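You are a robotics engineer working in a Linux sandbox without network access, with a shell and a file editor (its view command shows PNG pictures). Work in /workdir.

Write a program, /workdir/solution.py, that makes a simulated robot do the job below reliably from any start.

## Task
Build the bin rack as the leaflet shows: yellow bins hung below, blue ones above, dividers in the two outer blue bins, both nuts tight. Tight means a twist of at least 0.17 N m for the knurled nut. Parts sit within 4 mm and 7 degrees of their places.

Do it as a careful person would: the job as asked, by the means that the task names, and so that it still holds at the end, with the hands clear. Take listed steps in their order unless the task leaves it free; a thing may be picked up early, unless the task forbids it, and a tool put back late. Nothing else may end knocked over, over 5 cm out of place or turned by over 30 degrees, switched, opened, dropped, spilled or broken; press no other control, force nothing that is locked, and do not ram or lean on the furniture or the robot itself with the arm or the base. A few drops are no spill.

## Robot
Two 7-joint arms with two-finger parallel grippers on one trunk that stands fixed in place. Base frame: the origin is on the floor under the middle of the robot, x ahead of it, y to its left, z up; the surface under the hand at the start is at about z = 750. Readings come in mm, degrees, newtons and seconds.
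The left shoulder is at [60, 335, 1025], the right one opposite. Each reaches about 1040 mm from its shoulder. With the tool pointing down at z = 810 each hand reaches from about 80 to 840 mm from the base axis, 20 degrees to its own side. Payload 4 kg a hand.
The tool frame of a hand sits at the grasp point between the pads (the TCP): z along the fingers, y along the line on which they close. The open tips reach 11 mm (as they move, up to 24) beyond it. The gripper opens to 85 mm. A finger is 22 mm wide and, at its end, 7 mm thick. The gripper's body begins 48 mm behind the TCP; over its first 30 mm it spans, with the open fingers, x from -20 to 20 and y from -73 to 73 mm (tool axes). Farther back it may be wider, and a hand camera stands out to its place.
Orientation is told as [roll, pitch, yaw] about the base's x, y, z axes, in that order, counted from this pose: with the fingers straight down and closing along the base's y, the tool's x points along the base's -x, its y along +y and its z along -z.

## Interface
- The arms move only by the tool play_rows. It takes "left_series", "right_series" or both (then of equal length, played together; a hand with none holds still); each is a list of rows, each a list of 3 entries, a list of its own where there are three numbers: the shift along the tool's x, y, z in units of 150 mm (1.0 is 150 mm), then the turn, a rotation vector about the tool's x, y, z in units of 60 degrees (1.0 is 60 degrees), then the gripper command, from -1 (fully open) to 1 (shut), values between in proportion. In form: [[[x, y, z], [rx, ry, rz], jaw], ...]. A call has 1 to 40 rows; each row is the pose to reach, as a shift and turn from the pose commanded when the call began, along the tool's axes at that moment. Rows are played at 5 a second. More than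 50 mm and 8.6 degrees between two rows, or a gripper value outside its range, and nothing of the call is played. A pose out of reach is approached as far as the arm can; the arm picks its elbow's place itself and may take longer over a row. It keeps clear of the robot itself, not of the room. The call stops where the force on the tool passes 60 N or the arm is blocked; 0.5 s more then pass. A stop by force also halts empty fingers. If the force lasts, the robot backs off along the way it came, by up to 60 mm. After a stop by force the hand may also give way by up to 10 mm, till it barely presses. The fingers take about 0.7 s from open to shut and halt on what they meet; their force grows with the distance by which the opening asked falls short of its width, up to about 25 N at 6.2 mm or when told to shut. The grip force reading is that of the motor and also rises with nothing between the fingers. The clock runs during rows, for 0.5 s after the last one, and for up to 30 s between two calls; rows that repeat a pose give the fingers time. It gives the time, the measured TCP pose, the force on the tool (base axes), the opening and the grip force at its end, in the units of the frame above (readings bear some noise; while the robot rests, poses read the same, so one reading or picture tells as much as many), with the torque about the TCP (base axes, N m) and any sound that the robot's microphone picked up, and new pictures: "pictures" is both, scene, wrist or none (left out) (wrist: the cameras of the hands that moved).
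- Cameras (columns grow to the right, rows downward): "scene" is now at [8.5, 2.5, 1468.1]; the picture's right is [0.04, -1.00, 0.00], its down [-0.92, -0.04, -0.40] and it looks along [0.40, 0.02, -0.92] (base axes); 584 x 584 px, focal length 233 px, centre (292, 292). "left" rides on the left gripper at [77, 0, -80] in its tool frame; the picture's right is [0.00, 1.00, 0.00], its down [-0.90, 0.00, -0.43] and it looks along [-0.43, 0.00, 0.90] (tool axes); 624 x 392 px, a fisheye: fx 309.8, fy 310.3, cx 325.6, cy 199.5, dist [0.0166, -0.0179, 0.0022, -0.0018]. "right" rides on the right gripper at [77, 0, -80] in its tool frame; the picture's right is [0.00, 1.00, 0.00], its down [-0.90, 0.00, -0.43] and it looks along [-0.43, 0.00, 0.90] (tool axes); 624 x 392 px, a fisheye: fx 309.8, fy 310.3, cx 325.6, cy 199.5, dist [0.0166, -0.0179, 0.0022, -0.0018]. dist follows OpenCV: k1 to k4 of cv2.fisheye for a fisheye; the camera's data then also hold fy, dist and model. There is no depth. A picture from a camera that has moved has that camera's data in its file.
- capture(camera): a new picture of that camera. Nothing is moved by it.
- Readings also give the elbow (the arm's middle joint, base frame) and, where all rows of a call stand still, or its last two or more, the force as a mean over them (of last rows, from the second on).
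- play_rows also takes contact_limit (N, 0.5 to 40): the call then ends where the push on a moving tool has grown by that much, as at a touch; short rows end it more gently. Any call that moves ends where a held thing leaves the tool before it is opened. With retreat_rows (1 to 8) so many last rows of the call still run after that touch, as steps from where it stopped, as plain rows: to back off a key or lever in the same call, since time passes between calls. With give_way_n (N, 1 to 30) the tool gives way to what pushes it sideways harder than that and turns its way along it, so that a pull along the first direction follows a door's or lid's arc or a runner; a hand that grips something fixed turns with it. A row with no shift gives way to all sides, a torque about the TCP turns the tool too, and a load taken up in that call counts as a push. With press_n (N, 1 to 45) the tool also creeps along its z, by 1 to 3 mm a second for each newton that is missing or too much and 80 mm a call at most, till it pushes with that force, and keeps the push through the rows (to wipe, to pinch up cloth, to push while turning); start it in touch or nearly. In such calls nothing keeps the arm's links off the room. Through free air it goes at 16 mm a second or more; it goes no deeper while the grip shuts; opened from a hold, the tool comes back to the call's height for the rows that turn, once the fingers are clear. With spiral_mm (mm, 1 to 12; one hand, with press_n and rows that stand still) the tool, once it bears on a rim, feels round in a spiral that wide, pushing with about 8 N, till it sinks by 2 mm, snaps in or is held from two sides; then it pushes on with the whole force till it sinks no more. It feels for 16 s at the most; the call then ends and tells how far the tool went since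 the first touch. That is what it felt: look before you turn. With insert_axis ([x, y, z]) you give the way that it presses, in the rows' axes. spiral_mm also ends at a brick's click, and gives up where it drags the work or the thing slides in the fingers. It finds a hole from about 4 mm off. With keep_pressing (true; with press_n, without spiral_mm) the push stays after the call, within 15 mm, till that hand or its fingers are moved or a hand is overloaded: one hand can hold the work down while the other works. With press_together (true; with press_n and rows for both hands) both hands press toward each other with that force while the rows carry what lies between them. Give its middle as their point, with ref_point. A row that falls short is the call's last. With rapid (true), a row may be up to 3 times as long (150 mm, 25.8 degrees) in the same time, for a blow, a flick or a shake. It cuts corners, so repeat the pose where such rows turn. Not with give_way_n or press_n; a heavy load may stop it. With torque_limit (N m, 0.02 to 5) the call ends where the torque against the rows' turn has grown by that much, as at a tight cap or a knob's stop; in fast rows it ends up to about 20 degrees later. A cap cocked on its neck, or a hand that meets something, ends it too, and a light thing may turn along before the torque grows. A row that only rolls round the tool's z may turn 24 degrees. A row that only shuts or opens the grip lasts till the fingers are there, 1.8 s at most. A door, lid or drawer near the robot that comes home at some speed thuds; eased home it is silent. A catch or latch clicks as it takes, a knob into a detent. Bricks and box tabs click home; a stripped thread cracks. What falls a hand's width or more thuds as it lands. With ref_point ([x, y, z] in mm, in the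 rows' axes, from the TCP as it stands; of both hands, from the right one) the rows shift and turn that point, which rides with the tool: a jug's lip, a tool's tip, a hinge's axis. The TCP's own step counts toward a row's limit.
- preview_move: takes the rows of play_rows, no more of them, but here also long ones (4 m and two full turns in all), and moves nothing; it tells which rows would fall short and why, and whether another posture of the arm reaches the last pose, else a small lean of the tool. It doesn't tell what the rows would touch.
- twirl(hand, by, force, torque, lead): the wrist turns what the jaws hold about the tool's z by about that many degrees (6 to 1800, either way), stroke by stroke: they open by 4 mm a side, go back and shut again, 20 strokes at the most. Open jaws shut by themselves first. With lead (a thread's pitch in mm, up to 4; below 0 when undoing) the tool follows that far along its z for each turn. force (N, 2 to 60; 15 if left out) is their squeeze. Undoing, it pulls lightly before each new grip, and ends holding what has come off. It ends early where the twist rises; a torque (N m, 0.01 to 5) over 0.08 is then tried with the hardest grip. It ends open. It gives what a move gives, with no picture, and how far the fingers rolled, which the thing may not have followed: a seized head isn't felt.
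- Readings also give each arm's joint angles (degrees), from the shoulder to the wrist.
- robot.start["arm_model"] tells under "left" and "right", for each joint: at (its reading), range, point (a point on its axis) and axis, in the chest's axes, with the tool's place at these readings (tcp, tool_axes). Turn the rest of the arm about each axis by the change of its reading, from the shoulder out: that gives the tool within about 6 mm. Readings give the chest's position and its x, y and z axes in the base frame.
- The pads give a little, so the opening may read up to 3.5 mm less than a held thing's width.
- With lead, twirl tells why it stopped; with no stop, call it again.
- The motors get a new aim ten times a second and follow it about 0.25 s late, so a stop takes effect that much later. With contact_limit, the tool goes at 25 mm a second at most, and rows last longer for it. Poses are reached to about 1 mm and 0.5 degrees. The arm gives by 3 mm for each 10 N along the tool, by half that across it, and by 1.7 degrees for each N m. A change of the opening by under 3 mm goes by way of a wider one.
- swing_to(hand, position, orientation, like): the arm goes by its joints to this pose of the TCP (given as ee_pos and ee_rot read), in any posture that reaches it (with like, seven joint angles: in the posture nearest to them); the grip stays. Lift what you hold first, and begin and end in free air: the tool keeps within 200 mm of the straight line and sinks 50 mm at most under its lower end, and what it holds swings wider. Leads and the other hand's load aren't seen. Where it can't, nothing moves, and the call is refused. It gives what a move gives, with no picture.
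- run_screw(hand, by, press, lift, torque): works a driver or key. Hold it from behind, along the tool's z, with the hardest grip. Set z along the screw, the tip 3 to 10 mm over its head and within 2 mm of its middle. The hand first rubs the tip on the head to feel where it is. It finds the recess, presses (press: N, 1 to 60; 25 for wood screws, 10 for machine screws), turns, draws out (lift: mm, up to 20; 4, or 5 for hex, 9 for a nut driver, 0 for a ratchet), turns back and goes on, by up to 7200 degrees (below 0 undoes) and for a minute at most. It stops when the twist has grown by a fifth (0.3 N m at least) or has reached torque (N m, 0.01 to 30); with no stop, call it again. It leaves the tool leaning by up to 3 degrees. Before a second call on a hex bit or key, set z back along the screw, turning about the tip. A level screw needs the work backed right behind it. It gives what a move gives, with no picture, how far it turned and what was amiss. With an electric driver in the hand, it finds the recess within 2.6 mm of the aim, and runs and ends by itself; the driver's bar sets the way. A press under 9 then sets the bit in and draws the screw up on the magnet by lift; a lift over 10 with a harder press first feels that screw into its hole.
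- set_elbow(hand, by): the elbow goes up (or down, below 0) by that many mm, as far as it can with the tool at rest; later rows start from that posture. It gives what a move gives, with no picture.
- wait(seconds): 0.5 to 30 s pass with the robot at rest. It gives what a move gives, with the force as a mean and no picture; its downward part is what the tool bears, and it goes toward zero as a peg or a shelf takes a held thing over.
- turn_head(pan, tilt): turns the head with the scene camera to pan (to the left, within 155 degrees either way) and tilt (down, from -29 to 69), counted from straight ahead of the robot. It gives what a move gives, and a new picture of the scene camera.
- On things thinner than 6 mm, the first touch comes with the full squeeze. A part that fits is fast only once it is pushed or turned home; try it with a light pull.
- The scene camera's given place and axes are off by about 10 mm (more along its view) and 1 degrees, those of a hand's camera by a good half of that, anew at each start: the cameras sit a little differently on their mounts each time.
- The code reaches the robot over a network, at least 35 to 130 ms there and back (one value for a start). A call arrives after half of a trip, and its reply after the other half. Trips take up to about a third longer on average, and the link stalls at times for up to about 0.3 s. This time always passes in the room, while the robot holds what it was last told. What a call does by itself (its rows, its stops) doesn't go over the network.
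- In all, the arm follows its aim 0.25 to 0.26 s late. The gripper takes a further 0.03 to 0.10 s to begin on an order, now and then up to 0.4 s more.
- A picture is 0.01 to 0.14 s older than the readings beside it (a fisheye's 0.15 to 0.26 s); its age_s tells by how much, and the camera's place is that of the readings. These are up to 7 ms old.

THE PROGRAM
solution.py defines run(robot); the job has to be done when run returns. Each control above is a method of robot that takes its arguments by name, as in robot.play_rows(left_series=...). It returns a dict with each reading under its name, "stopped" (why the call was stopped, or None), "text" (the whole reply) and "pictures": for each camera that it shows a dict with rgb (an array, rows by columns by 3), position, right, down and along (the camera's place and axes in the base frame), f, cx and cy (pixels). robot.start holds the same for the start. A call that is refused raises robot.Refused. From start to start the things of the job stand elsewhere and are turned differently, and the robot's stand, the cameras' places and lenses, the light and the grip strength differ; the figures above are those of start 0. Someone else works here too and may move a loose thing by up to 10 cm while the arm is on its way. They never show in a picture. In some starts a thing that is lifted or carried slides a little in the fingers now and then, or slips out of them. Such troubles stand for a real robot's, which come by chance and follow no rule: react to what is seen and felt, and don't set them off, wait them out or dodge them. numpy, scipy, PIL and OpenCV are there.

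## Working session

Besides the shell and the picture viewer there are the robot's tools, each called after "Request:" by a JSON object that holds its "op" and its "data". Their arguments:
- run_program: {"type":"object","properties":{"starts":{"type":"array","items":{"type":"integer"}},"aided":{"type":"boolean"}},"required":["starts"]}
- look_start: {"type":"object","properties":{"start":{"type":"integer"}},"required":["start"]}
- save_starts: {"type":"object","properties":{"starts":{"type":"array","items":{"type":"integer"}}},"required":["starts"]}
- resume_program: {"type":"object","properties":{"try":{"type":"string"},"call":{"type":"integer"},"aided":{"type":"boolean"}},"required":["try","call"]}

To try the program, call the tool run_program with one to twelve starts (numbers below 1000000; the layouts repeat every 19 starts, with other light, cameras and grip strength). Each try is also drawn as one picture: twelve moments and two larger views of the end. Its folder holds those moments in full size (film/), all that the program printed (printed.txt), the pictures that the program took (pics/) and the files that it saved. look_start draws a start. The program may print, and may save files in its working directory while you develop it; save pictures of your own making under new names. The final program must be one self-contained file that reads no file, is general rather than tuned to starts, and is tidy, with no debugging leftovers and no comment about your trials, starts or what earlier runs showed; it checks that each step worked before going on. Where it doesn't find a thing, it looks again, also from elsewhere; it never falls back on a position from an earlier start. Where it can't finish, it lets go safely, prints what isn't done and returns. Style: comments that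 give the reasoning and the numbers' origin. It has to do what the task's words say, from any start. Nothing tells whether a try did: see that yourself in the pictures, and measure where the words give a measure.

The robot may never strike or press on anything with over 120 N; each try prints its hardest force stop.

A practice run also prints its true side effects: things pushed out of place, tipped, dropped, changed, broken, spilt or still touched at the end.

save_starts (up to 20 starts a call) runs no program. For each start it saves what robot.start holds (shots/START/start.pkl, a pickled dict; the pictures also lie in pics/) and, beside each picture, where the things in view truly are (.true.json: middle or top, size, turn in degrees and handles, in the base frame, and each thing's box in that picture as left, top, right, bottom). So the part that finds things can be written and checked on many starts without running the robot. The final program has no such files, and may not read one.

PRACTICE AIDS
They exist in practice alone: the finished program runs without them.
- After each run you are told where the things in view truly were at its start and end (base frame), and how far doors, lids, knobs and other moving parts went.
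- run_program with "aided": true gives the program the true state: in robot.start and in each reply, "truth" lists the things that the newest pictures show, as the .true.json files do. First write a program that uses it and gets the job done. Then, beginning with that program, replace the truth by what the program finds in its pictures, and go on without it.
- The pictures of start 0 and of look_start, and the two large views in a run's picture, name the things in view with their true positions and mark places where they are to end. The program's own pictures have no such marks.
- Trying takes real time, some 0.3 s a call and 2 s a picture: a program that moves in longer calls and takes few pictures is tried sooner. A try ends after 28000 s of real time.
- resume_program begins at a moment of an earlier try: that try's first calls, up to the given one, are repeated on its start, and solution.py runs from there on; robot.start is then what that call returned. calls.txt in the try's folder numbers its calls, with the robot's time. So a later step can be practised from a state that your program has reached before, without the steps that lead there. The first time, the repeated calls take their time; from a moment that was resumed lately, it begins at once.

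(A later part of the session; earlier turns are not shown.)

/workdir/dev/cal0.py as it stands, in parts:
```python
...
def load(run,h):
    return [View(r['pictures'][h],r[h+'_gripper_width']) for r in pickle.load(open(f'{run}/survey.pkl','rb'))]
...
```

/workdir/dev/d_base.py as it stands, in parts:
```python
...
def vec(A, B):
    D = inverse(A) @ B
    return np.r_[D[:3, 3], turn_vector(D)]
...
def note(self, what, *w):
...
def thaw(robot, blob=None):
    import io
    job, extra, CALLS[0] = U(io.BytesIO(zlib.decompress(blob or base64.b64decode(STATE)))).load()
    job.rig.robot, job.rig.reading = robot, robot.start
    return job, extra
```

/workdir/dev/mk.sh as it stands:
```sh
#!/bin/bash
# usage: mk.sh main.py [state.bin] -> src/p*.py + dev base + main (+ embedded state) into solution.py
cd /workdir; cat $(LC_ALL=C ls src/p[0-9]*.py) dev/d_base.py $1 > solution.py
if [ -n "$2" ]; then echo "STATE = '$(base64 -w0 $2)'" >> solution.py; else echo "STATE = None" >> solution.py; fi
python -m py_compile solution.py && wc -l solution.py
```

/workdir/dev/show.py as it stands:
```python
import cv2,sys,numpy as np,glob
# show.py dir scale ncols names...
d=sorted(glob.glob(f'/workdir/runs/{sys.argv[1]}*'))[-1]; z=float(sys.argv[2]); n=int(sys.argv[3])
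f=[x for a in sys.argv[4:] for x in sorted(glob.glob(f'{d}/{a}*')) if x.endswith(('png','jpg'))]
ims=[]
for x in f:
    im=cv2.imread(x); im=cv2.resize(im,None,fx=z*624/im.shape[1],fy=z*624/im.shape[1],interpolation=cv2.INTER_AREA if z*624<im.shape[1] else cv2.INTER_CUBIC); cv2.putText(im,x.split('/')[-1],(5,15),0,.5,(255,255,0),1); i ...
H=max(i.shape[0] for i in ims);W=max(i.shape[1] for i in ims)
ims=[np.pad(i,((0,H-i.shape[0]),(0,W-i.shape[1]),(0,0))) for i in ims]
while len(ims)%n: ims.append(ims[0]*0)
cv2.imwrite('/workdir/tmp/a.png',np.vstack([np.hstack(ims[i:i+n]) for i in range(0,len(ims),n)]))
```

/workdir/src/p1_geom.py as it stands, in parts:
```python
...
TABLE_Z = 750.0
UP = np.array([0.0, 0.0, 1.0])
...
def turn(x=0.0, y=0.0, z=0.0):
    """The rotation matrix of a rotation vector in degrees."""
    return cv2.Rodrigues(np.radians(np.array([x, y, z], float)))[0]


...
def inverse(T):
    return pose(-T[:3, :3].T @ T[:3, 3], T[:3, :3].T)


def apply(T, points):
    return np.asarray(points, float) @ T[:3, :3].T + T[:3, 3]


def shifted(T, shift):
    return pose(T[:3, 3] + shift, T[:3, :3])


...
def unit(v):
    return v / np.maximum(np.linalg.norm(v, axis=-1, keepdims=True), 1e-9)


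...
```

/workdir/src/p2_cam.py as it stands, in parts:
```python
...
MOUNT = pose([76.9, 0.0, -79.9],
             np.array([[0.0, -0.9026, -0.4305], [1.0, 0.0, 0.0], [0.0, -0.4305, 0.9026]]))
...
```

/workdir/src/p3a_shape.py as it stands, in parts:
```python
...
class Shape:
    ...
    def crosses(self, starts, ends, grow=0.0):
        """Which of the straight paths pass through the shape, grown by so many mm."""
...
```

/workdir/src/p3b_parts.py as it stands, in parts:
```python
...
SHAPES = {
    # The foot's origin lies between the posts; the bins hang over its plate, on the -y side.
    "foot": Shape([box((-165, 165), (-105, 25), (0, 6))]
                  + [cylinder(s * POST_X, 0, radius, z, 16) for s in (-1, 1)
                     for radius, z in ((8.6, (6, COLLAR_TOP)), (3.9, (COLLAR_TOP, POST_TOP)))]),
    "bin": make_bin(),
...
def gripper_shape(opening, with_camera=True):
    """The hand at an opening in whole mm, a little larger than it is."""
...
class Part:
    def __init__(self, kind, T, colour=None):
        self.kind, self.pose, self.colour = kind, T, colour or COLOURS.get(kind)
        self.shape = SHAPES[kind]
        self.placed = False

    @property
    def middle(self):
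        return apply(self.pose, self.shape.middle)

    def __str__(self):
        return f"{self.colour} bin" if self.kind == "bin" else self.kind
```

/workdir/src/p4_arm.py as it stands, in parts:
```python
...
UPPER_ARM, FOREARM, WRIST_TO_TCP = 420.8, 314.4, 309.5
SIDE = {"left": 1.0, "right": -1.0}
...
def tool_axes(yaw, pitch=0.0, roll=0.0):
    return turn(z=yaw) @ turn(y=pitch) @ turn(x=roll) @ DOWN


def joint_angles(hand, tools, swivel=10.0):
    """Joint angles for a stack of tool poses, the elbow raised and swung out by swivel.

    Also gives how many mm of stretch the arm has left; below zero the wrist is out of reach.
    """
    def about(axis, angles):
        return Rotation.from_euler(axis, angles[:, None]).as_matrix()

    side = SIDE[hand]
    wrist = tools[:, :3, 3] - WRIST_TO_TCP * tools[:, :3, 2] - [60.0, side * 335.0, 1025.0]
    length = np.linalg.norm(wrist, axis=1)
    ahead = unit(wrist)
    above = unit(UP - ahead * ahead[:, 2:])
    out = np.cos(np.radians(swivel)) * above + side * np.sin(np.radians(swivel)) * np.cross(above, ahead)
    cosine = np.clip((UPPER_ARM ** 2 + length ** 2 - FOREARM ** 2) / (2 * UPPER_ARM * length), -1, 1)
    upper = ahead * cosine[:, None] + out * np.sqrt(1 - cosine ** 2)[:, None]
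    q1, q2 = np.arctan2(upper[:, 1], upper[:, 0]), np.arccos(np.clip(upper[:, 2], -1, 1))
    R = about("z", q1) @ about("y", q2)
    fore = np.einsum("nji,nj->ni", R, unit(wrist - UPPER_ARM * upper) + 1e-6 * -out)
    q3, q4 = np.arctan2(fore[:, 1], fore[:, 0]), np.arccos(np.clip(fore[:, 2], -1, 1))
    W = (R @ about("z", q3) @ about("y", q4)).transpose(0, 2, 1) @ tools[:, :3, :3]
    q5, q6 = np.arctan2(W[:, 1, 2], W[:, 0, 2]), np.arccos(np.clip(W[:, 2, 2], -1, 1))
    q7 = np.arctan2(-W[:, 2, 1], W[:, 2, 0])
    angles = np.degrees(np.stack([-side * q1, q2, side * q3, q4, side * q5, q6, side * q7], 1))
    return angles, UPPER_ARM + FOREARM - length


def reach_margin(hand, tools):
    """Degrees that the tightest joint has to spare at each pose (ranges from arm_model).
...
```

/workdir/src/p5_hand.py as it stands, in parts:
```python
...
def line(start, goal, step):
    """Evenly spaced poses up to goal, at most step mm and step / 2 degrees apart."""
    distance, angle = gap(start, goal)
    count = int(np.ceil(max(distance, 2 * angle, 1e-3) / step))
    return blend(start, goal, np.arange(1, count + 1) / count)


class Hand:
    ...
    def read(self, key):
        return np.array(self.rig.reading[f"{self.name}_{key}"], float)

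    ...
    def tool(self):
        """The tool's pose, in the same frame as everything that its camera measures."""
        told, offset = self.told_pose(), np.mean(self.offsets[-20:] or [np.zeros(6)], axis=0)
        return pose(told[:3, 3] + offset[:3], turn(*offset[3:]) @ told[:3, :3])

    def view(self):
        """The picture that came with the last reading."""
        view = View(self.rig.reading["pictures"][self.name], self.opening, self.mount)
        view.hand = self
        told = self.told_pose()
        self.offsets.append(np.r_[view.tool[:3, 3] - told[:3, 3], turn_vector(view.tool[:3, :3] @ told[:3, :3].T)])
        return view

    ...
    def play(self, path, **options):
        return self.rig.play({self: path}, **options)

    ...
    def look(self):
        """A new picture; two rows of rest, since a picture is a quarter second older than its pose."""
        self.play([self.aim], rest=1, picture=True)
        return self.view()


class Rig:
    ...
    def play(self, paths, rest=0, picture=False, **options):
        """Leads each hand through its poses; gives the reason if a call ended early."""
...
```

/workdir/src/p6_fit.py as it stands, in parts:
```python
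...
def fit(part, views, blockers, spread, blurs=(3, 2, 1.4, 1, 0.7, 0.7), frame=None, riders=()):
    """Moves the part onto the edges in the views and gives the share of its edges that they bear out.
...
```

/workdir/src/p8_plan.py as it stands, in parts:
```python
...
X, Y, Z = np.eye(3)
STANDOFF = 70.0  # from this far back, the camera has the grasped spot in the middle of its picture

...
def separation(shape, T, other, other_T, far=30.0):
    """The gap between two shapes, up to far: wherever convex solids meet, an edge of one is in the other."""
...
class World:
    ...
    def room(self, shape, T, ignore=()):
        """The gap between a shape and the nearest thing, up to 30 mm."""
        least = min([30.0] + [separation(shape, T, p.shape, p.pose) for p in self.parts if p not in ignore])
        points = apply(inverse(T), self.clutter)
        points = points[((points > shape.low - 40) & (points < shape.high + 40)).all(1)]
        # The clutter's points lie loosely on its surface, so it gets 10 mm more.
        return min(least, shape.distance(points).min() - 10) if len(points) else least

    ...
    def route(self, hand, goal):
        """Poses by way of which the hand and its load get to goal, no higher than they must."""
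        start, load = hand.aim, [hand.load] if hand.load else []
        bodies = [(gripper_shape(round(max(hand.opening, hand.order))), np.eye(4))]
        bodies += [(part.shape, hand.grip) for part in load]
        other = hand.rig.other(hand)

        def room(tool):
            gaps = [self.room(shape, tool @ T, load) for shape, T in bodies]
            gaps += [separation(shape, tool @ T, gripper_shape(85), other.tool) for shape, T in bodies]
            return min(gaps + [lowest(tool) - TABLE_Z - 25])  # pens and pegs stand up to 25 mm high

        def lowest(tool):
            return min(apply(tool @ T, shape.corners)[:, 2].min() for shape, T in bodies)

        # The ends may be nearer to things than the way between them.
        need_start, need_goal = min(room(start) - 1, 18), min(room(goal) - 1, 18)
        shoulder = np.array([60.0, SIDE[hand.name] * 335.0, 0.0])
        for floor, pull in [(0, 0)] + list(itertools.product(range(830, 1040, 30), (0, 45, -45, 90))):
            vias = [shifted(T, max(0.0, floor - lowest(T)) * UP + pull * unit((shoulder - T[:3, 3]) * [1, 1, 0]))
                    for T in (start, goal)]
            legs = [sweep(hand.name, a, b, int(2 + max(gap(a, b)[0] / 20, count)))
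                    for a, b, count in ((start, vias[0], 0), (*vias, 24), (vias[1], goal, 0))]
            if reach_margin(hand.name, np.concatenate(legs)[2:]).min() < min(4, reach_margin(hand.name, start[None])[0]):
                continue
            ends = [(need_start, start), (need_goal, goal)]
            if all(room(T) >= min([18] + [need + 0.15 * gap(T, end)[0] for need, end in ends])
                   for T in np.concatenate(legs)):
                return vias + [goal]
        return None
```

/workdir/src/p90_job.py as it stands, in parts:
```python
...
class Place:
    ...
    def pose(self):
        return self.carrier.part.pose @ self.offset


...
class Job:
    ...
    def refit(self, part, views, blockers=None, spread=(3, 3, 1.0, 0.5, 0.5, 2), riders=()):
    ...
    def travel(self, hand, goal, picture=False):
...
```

View /workdir/runs/015_start0/film.png

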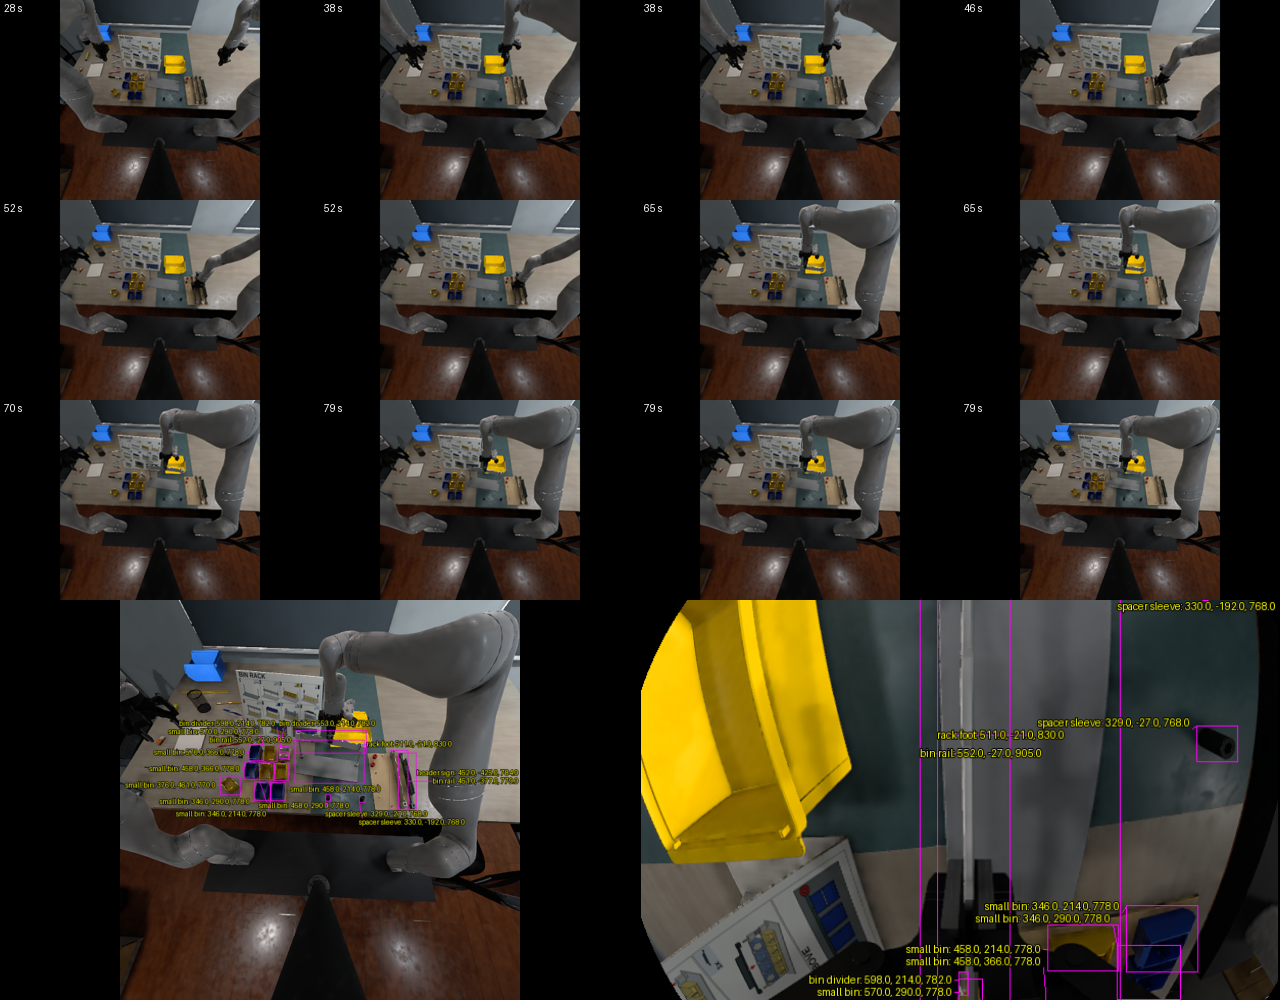

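```bash
cd /workdir; python - <<'E'
p='/workdir/src/p4_arm.py'; s=open(p).read()
a=s.index('def joint_angles'); b=s.index('    q1, q2 =')
s=s[:a]+'''def arm_points(hand, tools, swivel=10.0):
    """Shoulder, elbow and wrist for a stack of tool poses, the elbow raised and swung out by swivel."""
    side = SIDE[hand]
    shoulder, wrist = np.array([60.0, side * 335.0, 1025.0]), tools[:, :3, 3] - WRIST_TO_TCP * tools[:, :3, 2]
    length = np.linalg.norm(wrist - shoulder, axis=1, keepdims=True)
    ahead = (wrist - shoulder) / length
    above = unit(UP - ahead * ahead[:, 2:])
    out = np.cos(np.radians(swivel)) * above + side * np.sin(np.radians(swivel)) * np.cross(above, ahead)
    cosine = np.clip((UPPER_ARM ** 2 + length ** 2 - FOREARM ** 2) / (2 * UPPER_ARM * length), -1, 1 - 1e-9)
    return shoulder, shoulder + UPPER_ARM * (ahead * cosine + out * np.sqrt(1 - cosine ** 2)), wrist


def arms_apart(hand, tools, other, other_tool):
    """For each pose, how near the middle lines of the two arms come, from the elbows to the grippers."""
    def spine(name, poses):
        _, elbow, wrist = arm_points(name, poses)
        s = np.linspace(0, 1, 7)[None, :, None]
        flange = poses[:, :3, 3] - 100 * poses[:, :3, 2]
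        return np.concatenate([a[:, None] + s * (b - a)[:, None] for a, b in ((elbow, wrist), (wrist, flange))], 1)

    return np.linalg.norm(spine(hand, tools)[:, :, None] - spine(other, other_tool[None])[0], axis=3).min((1, 2))


def joint_angles(hand, tools):
    """Joint angles for a stack of tool poses, and how many mm of stretch the arm has left."""
    def about(axis, angles):
        return Rotation.from_euler(axis, angles[:, None]).as_matrix()

    side = SIDE[hand]
    shoulder, elbow, wrist = arm_points(hand, tools)
    upper = (elbow - shoulder) / UPPER_ARM
'''+s[b:]
s=s.replace('unit(wrist - UPPER_ARM * upper) + 1e-6 * -out)','unit(wrist - elbow))').replace('UPPER_ARM + FOREARM - length\n','UPPER_ARM + FOREARM - np.linalg.norm(wrist - shoulder, axis=1)\n')
open(p,'w').write(s)
p='/workdir/src/p3b_parts.py'; s=open(p).read()
s=s.replace('''    def __init__(self, kind, T, colour=None):''','''    def __init__(self, kind, T, colour=None, shape=None):''').replace("self.shape = SHAPES[kind]","self.shape = shape or SHAPES[kind]")
open(p,'w').write(s)
p='/workdir/src/p5_hand.py'; s=open(p).read()
s=s.replace('''    def view(self):''','''    @property
    def body(self):
        return Part("hand", self.tool, shape=gripper_shape(round(max(self.opening, self.order))))

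    def view(self):''')
open(p,'w').write(s)
p='/workdir/src/p8_plan.py'; s=open(p).read()
s=s.replace('''        other = hand.rig.other(hand)
''','''        other = hand.rig.other(hand)
        other_body = other.body
''').replace("gripper_shape(85), other.tool)","other_body.shape, other_body.pose)")
s=s.replace('''            ends = [(need_start''','''            if arms_apart(hand.name, np.concatenate(legs), other.name, other.tool).min() < apart:
                continue
            ends = [(need_start''')
s=s.replace('''        shoulder = np.array([60.0, SIDE''','''        apart = min(ARMS_APART - 20, arms_apart(hand.name, start[None], other.name, other.tool)[0] - 5)
        shoulder = np.array([60.0, SIDE''')
s=s.replace('''STANDOFF = 70.0''','''ARMS_APART = 170.0  # the links are up to 110 mm thick, and the robot picks its elbows' places itself
STANDOFF = 70.0''')
s+='''
    def lookouts(self, hand, part, spot, distance):
        """Poses from which the hand's camera sees a spot at the other hand's load from the side, best first."""
        other, angles = hand.rig.other(hand), list(itertools.product(range(0, 360, 15), (22, 32, 45)))
        axes = [tool_axes(yaw, dip - 65) for yaw, dip in angles]  # the camera looks 25 degrees off the tool's z
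        tools = np.array([pose(spot - R @ (distance * MOUNT[:3, 2] + MOUNT[:3, 3]), R) for R in axes])
        looks = tools[:, :3, :3] @ MOUNT[:3, 2]
        # The holding camera cannot tell what moves in the plane between the pads: look across that.
        costs = (4 * (1 - np.abs(looks @ other.tool[:3, 1])) + 0.08 * np.maximum(0, 30 - reach_margin(hand.name, tools))
                 + 0.001 * np.linalg.norm(tools[:, :3, 3] - hand.aim[:3, 3], axis=1))
        possible = ((reach_margin(hand.name, tools) > 10)
                    & (arms_apart(hand.name, tools, other.name, other.tool) > ARMS_APART))
        gripper, holder, found = gripper_shape(10), other.body, []
        for cost, T in sorted(zip(costs[possible], tools[possible]), key=lambda pair: pair[0]):
            if (apply(T, gripper.corners)[:, 2].min() > TABLE_Z + 50 and self.room(gripper, T) > 25
                    and separation(gripper, T, holder.shape, holder.pose) > 25):
                points, eye = apply(part.pose, part.shape.points[::3]), apply(T, MOUNT[:3, 3])
                hidden = np.any([p.shape.crosses(apply(inverse(p.pose), points), apply(inverse(p.pose), eye + 0 * points))
                                 for p in self.parts + [holder] if p is not part], axis=0)
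                found.append((cost + 3 * hidden.mean(), T))
                if len(found) == 12:
                    break
        return [T for _, T in sorted(found, key=lambda pair: pair[0])]
'''
open(p,'w').write(s)
E
cat > dev/m3.py <<'E'
def watch(job, hand, spot, distance):
    other = job.rig.other(hand); other.order = 10
    for T in job.world.lookouts(other, hand.load, spot, distance):
        if job.world.route(other, T): job.travel(other, T, picture=True); job.note('lookout', T[:3, 3], T[:3, 2]); return other
def observe(job, hand, other):
    view = other.look(); part = hand.load; blockers = job.world.parts + [hand.body]
    rack = [p for p in job.world.parts if p.placed]; keep = [p.pose for p in rack]
    job.refit(rack[0], [view], blockers, spread=(3, 3, 3, 0, 0, 0.5), riders=rack[1:])
    view.camera = keep[0] @ inverse(rack[0].pose) @ view.camera; view.eye = view.camera[:3, 3]
    for p, T in zip(rack, keep): p.pose = T
    before = part.pose = hand.tool @ hand.grip
    score = fit(part, [view], blockers, (3, 1, 3, 1, 4, 0.5), (6, 4, 3, 2, 1.4, 1, 0.7, 0.7, 0.7), frame=hand.tool)
    job.note('grip', part, before, [view], score); job.note('rel', vec(rack[0].pose, part.pose @ (np.eye(4) if part.pose[:3,0] @ rack[0].pose[:3,0] > 0 else pose(rotation=turn(z=180)))))
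def run(robot):
    job, x = thaw(robot); hand, goal = x['hand'], x['goal']
    other = watch(job, hand, hand.load.middle - 30 * UP, 260)
    observe(job, hand, other)
    for z in (151, 147, 144, 141, 138, 135, 132, 128, 124, 120, 110, 100, 80, 60):
        s = hand.play(line(hand.aim, shifted(goal, z * UP), 1), rest=2, contact_limit=15); job.note('z', z, s, hand)
        if z in (141, 132, 120, 100, 60) or s: observe(job, hand, other)
        if s: break
E
dev/mk.sh dev/m3.py runs/015_start0/state0018.bin; cat > dev/log.sh <<'E'
#!/bin/bash
cd /workdir/runs; d=$(ls -d ${1}* | tail -1); cut -c1-220 $d/dev.txt
E
chmod +x dev/log.sh
```

```text
1609 solution.py
```

Request:
{"op": "resume_program", "data": {"try": "015_start0", "call": 18}}

```text
start 0: the program ran to its end; ended at 111 s after 21 calls; force stops 0; side effects: rack rail0 is still touched; picture: runs/016_start0/film.png
truly, at the start (base frame, mm): rack foot middle [511.0, -21.0, 830.0], turned -98.0 degrees; bin rail middle [449.0, -329.0, 779.0], turned 2.0 degrees; small bin middle [376.0, 461.0, 770.0], turned 141.0 degrees; small bin middle [458.0, 290.0, 778.0], turned -90.0 degrees; small bin middle [458.0, 214.0, 778.0], turned -90.0 degrees; small bin middle [570.0, 290.0, 778.0], turned -90.0 degrees; spacer sleeve middle [329.0, -27.0, 768.0], turned 36.0 degrees; bin divider middle [553.0, 214.0, 782.0], turned -90.0 degrees; bin rail middle [451.0, -377.0, 779.0], turned 2.0 degrees; small bin middle [346.0, 290.0, 778.0], turned -90.0 degrees; small bin middle [346.0, 214.0, 778.0], turned -90.0 degrees; small bin middle [458.0, 366.0, 778.0], turned -90.0 degrees; small bin middle [570.0, 366.0, 778.0], turned -90.0 degrees; spacer sleeve middle [330.0, -192.0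, 768.0], turned -146.0 degrees; bin divider middle [598.0, 214.0, 782.0], turned -90.0 degrees; header sign middle [452.0, -425.0, 784.0], turned 2.0 degrees
truly, at the end (base frame, mm): rack foot middle [511.0, -21.0, 830.0], turned -98.0 degrees; bin rail middle [551.0, -26.0, 844.0], turned -98.0 degrees; small bin middle [376.0, 461.0, 770.0], turned 141.0 degrees; small bin middle [458.0, 290.0, 778.0], turned -90.0 degrees; small bin middle [458.0, 214.0, 778.0], turned -90.0 degrees; small bin middle [570.0, 290.0, 778.0], turned -90.0 degrees; spacer sleeve middle [329.0, -27.0, 768.0], turned 36.0 degrees; bin divider middle [553.0, 214.0, 782.0], turned -90.0 degrees; bin rail middle [451.0, -377.0, 779.0], turned 2.0 degrees; small bin middle [346.0, 290.0, 778.0], turned -90.0 degrees; small bin middle [346.0, 214.0, 778.0], turned -90.0 degrees; small bin middle [458.0, 366.0, 778.0], turned -90.0 degrees; small bin middle [570.0, 366.0, 778.0], turned -90.0 degrees; spacer sleeve middle [330.0, -192.0, 768.0], turned -146.0 degrees; bin divider middle [598.0, 214.0, 782.0], turned -90.0 degrees; header sign middle [452.0, -425.0, 784.0], turned 2.0 degrees
```

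```bash
cd /workdir; dev/log.sh; python dev/show.py 016 1.3 2 o001 o002 o006 o008
```

```text
#19 t70 lookout [420.04 -26.07 1000.64] [0.68 0. -0.73]
#20 t71 refit foot [552.2 -26.1 750.6] d [-1.47 1.31 -0.04 0. 0. 0.27] 0.71 seen 486 o001
#20 t71 grip rail [552.3 -26.9 920.8] d [0.79 1.18 0.26 0.95 -0. -0.05] 0.70 seen 348 o002
#20 t71 rel [-0.66 1.53 170.12 1.03 -0.13 0.31]
#21 t74 z 151 None e [0.5 -0.5 0.2 0.1 0.1 -0.3] F [-0.7 0.6 1.4] M [0.02 0.01 0.01] w 2.7
#22 t75 z 147 None e [0.5 -0.1 0.5 0.1 0.1 0.1] F [0.3 -0.2 1.1] M [0. -0.05 0. ] w 2.7
#23 t77 z 144 None e [0.2 0.3 0. 0.1 0. 0. ] F [-0.4 -0. 1.4] M [0. -0.04 0. ] w 2.7
#24 t79 z 141 None e [-0.1 0. -0. 0.1 0. 0. ] F [-0.5 -0.3 1.8] M [0.01 -0.01 0.02] w 2.7
#25 t80 refit foot [552.2 -26. 750.5] d [-1.52 1.34 -0.16 0. 0. 0.23] 0.75 seen 453 o003
#25 t80 grip rail [551.9 -28.6 904. ] d [1.11 1.35 0.2 1.37 0.06 0.14] 0.67 seen 363 o004
#25 t80 rel [1.05 1.38 153.36 1.44 0.03 0.11]
#26 t82 z 138 None e [-0.1 0. 0.1 -0. 0. 0. ] F [0. -0.4 1.7] M [-0.01 0.03 -0.01] w 2.7
#27 t83 z 135 None e [-0.1 0.1 0. -0. 0. 0. ] F [-0.4 0.3 2. ] M [-0.02 0.01 0.01] w 2.7
#28 t85 z 132 None e [-0.1 -0.1 0. 0.1 -0.1 0. ] F [-0.4 0.4 0.6] M [-0.03 -0.06 -0.01] w 2.7
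#29 t86 refit foot [552.2 -26. 750.5] d [-1.55 1.35 -0.12 0. 0. 0.23] 0.74 seen 437 o005
#29 t86 grip rail [552.2 -28.1 894.6] d [0.79 1.49 0.01 1.43 0.32 0.18] 0.68 seen 382 o006
#29 t86 rel [0.55 1.61 143.97 1.5 0.39 0.15]
#30 t88 z 128 None e [-0.4 -0.1 -0.3 -0. -0.3 0. ] F [1.9 0.8 -0.4] M [-0.02 -0.19 -0.02] w 2.7
#31 t89 z 124 None e [-0.1 0. 0.1 -0. -0.3 0. ] F [0.3 0.2 0.5] M [-0.01 -0.15 -0.01] w 2.7
#32 t91 z 120 None e [0.1 -0. -1.3 -0. -0.3 0. ] F [0.4 0.5 0.1] M [0.01 -0.17 -0. ] w 2.7
#33 t92 refit foot [552.2 -26. 750.5] d [-1.53 1.37 -0.21 0. 0. 0.24] 0.74 seen 420 o007
#33 t92 grip rail [551.8 -27. 884.4] d [-0.47 1.03 0.51 0.7 3.86 -0.06] 0.66 seen 380 o008
#33 t92 rel [-0.53 1.02 133.77 0.67 4.13 -0.09]
#34 t95 z 110 None e [-0.3 0.1 -0. -0. 0. 0. ] F [0.2 0.8 1.5] M [-0. -0.02 -0. ] w 2.7
#35 t98 z 100 None e [-0.1 0.5 -3.2 0.1 0. 0. ] F [-1.5 0.5 -2.3] M [-0.01 0.1 0.02] w 2.7
#36 t99 refit foot [552.3 -26.1 750.7] d [-1.42 1.41 -0.01 0. 0. 0.22] 0.70 seen 419 o009
#36 t99 grip rail [551.2 -26.2 865.9] d [-1.11 0.83 0.18 0.44 4.82 0.03] 0.67 seen 376 o010
#36 t99 rel [-1.2 0.36 115.24 0.51 4.79 -0. ]
#37 t105 z 80 None e [-0.6 0.7 -0.9 0.1 -0.1 -0.1] F [-4.2 -0.4 -0.3] M [-0.01 0.03 0.02] w 2.7
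#38 t110 z 60 None e [-0.8 0.2 1.2 -0.1 -0.3 -0.1] F [-3.7 -0.2 1.1] M [-0.02 -0.02 -0. ] w 2.7
#39 t111 refit foot [552.3 -26.1 750.5] d [-1.49 1.41 -0.16 0. 0. 0.29] 0.68 seen 416 o011
#39 t111 grip rail [551.3 -26.3 822.1] d [-0.22 0.85 0.56 0.45 3.76 -0.25] 0.67 seen 356 o012
#39 t111 rel [-1.15 0.46 71.41 0.32 4.03 -0.19]
```

View /workdir/tmp/a.png

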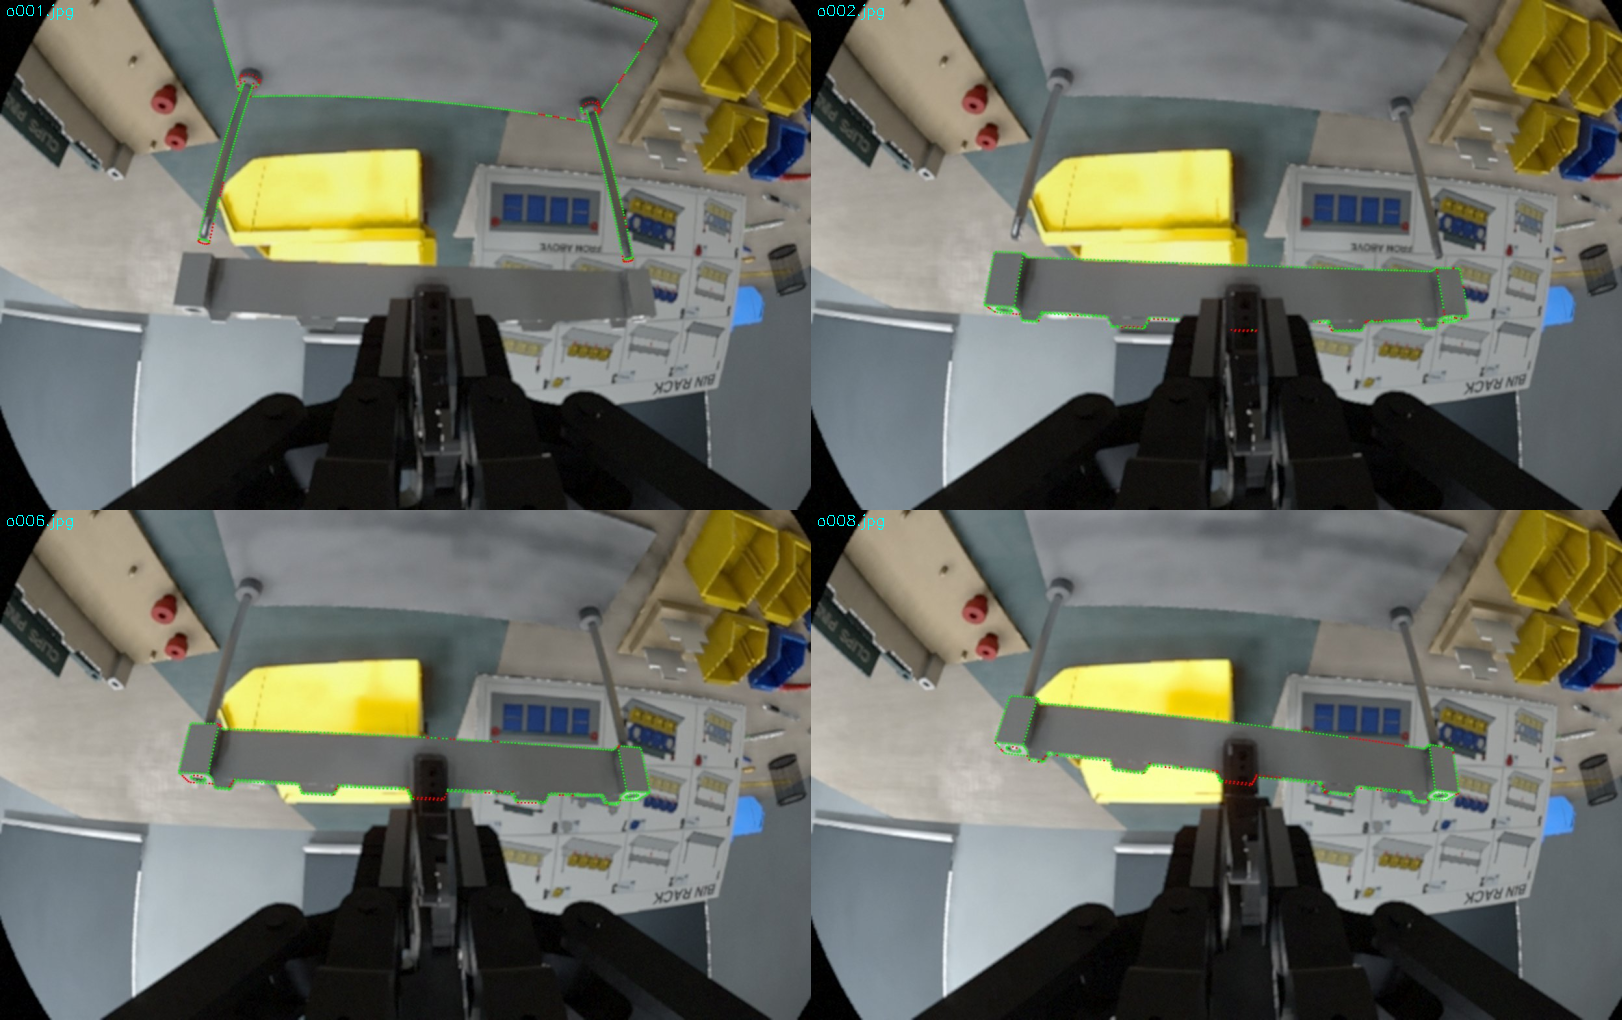

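```bash
cd /workdir; cat > dev/m3.py <<'E'
def watch(job, hand, spot, distance):
    other = job.rig.other(hand); other.order = 10
    for T in job.world.lookouts(other, hand.load, spot, distance):
        if job.world.route(other, T): job.travel(other, T, picture=True); job.note('lookout', T[:3, 3], T[:3, 2]); return other
def observe(job, hand, other):
    view = other.look(); part = hand.load; blockers = job.world.parts + [hand.body]
    rack = [p for p in job.world.parts if p.placed]; keep = [p.pose for p in rack]
    fit(rack[0], [view], blockers, (3, 3, 3, 0, 0, 0.5), riders=rack[1:])
    view.camera = keep[0] @ inverse(rack[0].pose) @ view.camera; view.eye = view.camera[:3, 3]
    for p, T in zip(rack, keep): p.pose = T
    before = part.pose = hand.tool @ hand.grip
    score = fit(part, [view], blockers, (3, 0.01, 3, 0.01, 4, 0.01), (6, 4, 3, 2, 1.4, 1, 0.7, 0.7, 0.7), frame=hand.tool)
    hand.grip = inverse(hand.tool) @ part.pose
    return vec(before, part.pose)[[0, 2, 4]]
def run(robot):
    job, x = thaw(robot); hand, goal = x['hand'], x['goal']
    seat = goal @ hand.grip
    other = watch(job, hand, hand.load.middle - 30 * UP, 260)
    observe(job, hand, other)
    for amp in (0, 1.0, 1.8):
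        for dy, dyaw in ((0, 0), (1, 0), (-1, 0), (2, 0), (-2, 0), (0, .4), (0, -.4), (0, .8)):
            goal = seat @ pose([0, dy, 0], turn(z=dyaw)) @ inverse(hand.grip)
            hand.play(line(hand.aim, shifted(goal, 151 * UP), 3), rest=2)
            zs = np.arange(150, 123, -0.7)
            path = [shifted(goal, z * UP + amp * np.sin(i * np.pi / 2.5) * seat[:3, 1]) for i, z in enumerate(zs)]
            s = hand.play(path + [shifted(goal, 123 * UP)], contact_limit=12)
            job.note('try', amp, dy, dyaw, s, hand.load.pose[2, 3] - 750, observe(job, hand, other), hand)
            goal = seat @ pose([0, 0, 0]) @ inverse(hand.grip)
            z = hand.load.pose[2, 3] - seat[2, 3]
            hand.play(line(hand.aim, shifted(goal, z * UP), 1)); hand.play(line(hand.aim, shifted(goal, 160 * UP), 2))
            d = observe(job, hand, other)
            if abs(d[2]) > 0.5: job.note('   after lift', d)
    job.note('grip', vec(inverse(hand.grasp.pose), hand.grip), np.round(job.world.parts[0].pose[:3, 3], 1))
E
dev/mk.sh dev/m3.py runs/015_start0/state0018.bin
```

```text
1621 solution.py
```

Request:
{"op": "resume_program", "data": {"try": "015_start0", "call": 18}}

```text
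start 0: the program ran to its end; ended at 474 s after 146 calls; force stops 0; side effects: rack rail0 is still touched; picture: runs/017_start0/film.png
truly, at the start (base frame, mm): rack foot middle [511.0, -21.0, 830.0], turned -98.0 degrees; bin rail middle [449.0, -329.0, 779.0], turned 2.0 degrees; small bin middle [376.0, 461.0, 770.0], turned 141.0 degrees; small bin middle [458.0, 290.0, 778.0], turned -90.0 degrees; small bin middle [458.0, 214.0, 778.0], turned -90.0 degrees; small bin middle [570.0, 290.0, 778.0], turned -90.0 degrees; spacer sleeve middle [329.0, -27.0, 768.0], turned 36.0 degrees; bin divider middle [553.0, 214.0, 782.0], turned -90.0 degrees; bin rail middle [451.0, -377.0, 779.0], turned 2.0 degrees; small bin middle [346.0, 290.0, 778.0], turned -90.0 degrees; small bin middle [346.0, 214.0, 778.0], turned -90.0 degrees; small bin middle [458.0, 366.0, 778.0], turned -90.0 degrees; small bin middle [570.0, 366.0, 778.0], turned -90.0 degrees; spacer sleeve middle [330.0, -192.0, 768.0], turned -146.0 degrees; bin divider middle [598.0, 214.0, 782.0], turned -90.0 degrees; header sign middle [452.0, -425.0, 784.0], turned 2.0 degrees
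truly, at the end (base frame, mm): rack foot middle [511.0, -21.0, 830.0], turned -98.0 degrees; bin rail middle [552.0, -25.0, 944.0], turned -97.0 degrees; small bin middle [376.0, 461.0, 770.0], turned 141.0 degrees; small bin middle [458.0, 290.0, 778.0], turned -90.0 degrees; small bin middle [458.0, 214.0, 778.0], turned -90.0 degrees; small bin middle [570.0, 290.0, 778.0], turned -90.0 degrees; spacer sleeve middle [329.0, -27.0, 768.0], turned 36.0 degrees; bin divider middle [553.0, 214.0, 782.0], turned -90.0 degrees; bin rail middle [451.0, -377.0, 779.0], turned 2.0 degrees; small bin middle [346.0, 290.0, 778.0], turned -90.0 degrees; small bin middle [346.0, 214.0, 778.0], turned -90.0 degrees; small bin middle [458.0, 366.0, 778.0], turned -90.0 degrees; small bin middle [570.0, 366.0, 778.0], turned -90.0 degrees; spacer sleeve middle [330.0, -192.0, 768.0], turned -146.0 degrees; bin divider middle [598.0, 214.0, 782.0], turned -90.0 degrees; header sign middle [452.0, -425.0, 784.0], turned 2.0 degrees
```

```bash
cd /workdir; dev/log.sh
```

```text
#19 t70 lookout [420.04 -26.07 1000.64] [0.68 0. -0.73]
#23 t82 try 0 0 0 None 136.54 [-1.15 0.06 3.31] e [-0.3 -0.3 -0.9 -0.1 -0. 0. ] F [1.9 3.2 -0.7] M [-0.06 -0.04 -0.03] w 2.7
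#26 t90 after lift [-0.58 -0.03 3.05]
#29 t98 try 0 1 0 STOP 27 touch 151.80 [-1.16 -0.09 3.1 ] e [0.2 0.1 -0.2 -0.1 0.2 0.1] F [0.1 0.7 1.4] M [-0.03 -0.04 0.03] w 2.7
#32 t104 after lift [-0.5 0.15 1.85]
#35 t116 try 0 -1 0 None 136.42 [-0.28 0.07 -0.17] e [0.6 0.2 -0.6 -0.1 0. -0. ] F [-0.6 1.5 1.2] M [0.01 -0. -0.01] w 2.7
#41 t130 try 0 2 0 STOP 20 touch 159.48 [0.3 0.12 -0.04] e [0.7 -0.1 0.2 -0. -0. -0. ] F [-0.9 0.3 0.7] M [0.01 0.01 -0.01] w 2.7
#47 t144 try 0 -2 0 STOP 37 touch 145.54 [-0.18 0.05 -0.12] e [0.1 -0.2 0. 0.1 -0.1 0.1] F [-0.4 -3. 0.1] M [0.07 -0.02 -0.01] w 2.7
#53 t161 try 0 0 0.40 None 136.13 [1.01 0.11 -3.27] e [-0.6 0.5 -0.5 0.1 0.3 -0. ] F [-0.3 -1.4 -1.3] M [-0.02 0.2 0.09] w 2.7
#56 t169 after lift [0.51 -0.25 -2.09]
#59 t180 try 0 0 -0.40 None 135.99 [-1.04 0.36 3.29] e [-0.3 -0.1 -0.3 -0. -0.1 -0.2] F [1.6 0.3 -1.2] M [-0.02 -0.17 -0.11] w 3.3
#62 t188 after lift [-0.8 -0.36 3.69]
#65 t199 try 0 0 0.80 STOP 40 touch 142.71 [1.39 0.07 -5.83] e [-0.6 -0.2 -0.2 0.2 0. 0.1] F [-1.4 -0.5 -1.3] M [-0.01 0.02 0.03] w 3.0
#68 t207 after lift [0.16 0.48 -0.88]
#71 t218 try 1.00 0 0 None 135.24 [0.2 0.26 0. ] e [-0.4 0.1 0.2 0.1 -0.1 -0. ] F [-0.5 0.7 1. ] M [-0.02 0. 0.01] w 3.0
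#77 t236 try 1.00 1 0 STOP 38 touch 145.54 [-0.02 0.14 0.07] e [-0.5 0.1 0.1 0.1 -0. -0. ] F [-0.8 0.8 -0.6] M [-0.02 0.03 0.02] w 3.0
#83 t252 try 1.00 -1 0 None 135.98 [0.17 -0.05 -0.01] e [-0.1 0.2 0.2 0.2 -0. -0.1] F [-0.3 0. 2.4] M [0.01 -0.02 -0.01] w 3.0
#89 t266 try 1.00 2 0 STOP 19 touch 158.96 [-0.31 0.59 0.04] e [-0. -0.1 -0.2 0.1 0. -0.1] F [0.8 -0.1 0.3] M [-0.05 0.01 -0.03] w 3.0
#95 t281 try 1.00 -2 0 None 135.75 [0.12 0.37 0. ] e [-0.4 -0.5 -0.1 0.1 -0. -0. ] F [0.5 0.3 1.2] M [0.01 -0.01 0. ] w 3.0
#101 t299 try 1.00 0 0.40 None 135.92 [0.98 0.15 -3.37] e [0. 0.1 -0.2 -0. 0.2 -0. ] F [-0.5 0.8 -0.2] M [-0.04 0.16 0.1 ] w 3.1
#104 t307 after lift [0.95 0.11 -3.13]
#107 t318 try 1.00 0 -0.40 STOP 38 touch 145.14 [-0.38 0.2 0.19] e [-0.4 0. 0.1 -0. 0. -0.1] F [-0.7 2.2 0.9] M [-0.03 0. -0.17] w 3.2
#113 t332 try 1.00 0 0.80 STOP 27 touch 152.42 [1.12 0.37 -2.68] e [0.2 -0.3 -0.3 0.3 -0.2 -0.1] F [-0.5 -1.4 -0.2] M [-0.02 -0.01 0.08] w 2.7
#116 t337 after lift [0.51 0.14 -2.87]
#119 t348 try 1.80 0 0 STOP 38 touch 145.46 [0.12 0.14 0.01] e [-0.1 -0.2 -0.2 0.2 -0.1 -0. ] F [-0.3 1.5 0.6] M [0.01 0.02 0.03] w 2.7
#125 t365 try 1.80 1 0 None 135.48 [-0.08 0.16 -0.52] e [0.3 0.8 0.1 0.1 -0. -0.1] F [0.4 0.1 1.9] M [-0.01 -0.01 -0.01] w 2.7
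#131 t383 try 1.80 -1 0 None 135.42 [0.1 0.05 0.18] e [0. 0.1 0.3 -0. 0.1 -0.1] F [-0.3 0.5 1.8] M [-0.01 -0.01 -0.04] w 2.7
#137 t396 try 1.80 2 0 STOP 18 touch 159.37 [0.08 0.2 -0.12] e [-0.3 -0. -0.1 0.1 -0.2 -0. ] F [0.5 1. -0.5] M [0.01 0.01 0.02] w 2.7
#143 t412 try 1.80 -2 0 None 136.74 [0.06 0.17 0.11] e [-0.1 -0.7 -1. 0.5 0. -0.1] F [-0. -3.5 1. ] M [0.08 -0. 0.01] w 2.7
#149 t430 try 1.80 0 0.40 None 136.36 [1.2 0.34 -3.18] e [-0.1 0.1 -0.5 0. 0.2 0.1] F [-1.4 1.3 0.8] M [-0.02 0.15 0.08] w 2.7
#152 t437 after lift [1.12 -0.42 -3.06]
#155 t448 try 1.80 0 -0.40 None 135.71 [-1.35 0.53 3.29] e [0.1 0. -0. -0. -0.3 -0.2] F [0.3 0.6 0. ] M [-0.04 -0.16 -0.07] w 3.4
#158 t456 after lift [-0.63 -0.18 2.51]
#161 t467 try 1.80 0 0.80 None 136.61 [1.52 0.09 -2.95] e [-0.2 -0.1 -0.9 -0.2 0.2 0.2] F [0. 1.5 -0.4] M [0.04 0.18 0.19] w 3.5
#164 t474 after lift [0.48 -0.03 -3.15]
#164 t474 grip [5.15 0.24 1.42 0.02 -13.22 -0.06] [550.7 -27.4 750.7]
```

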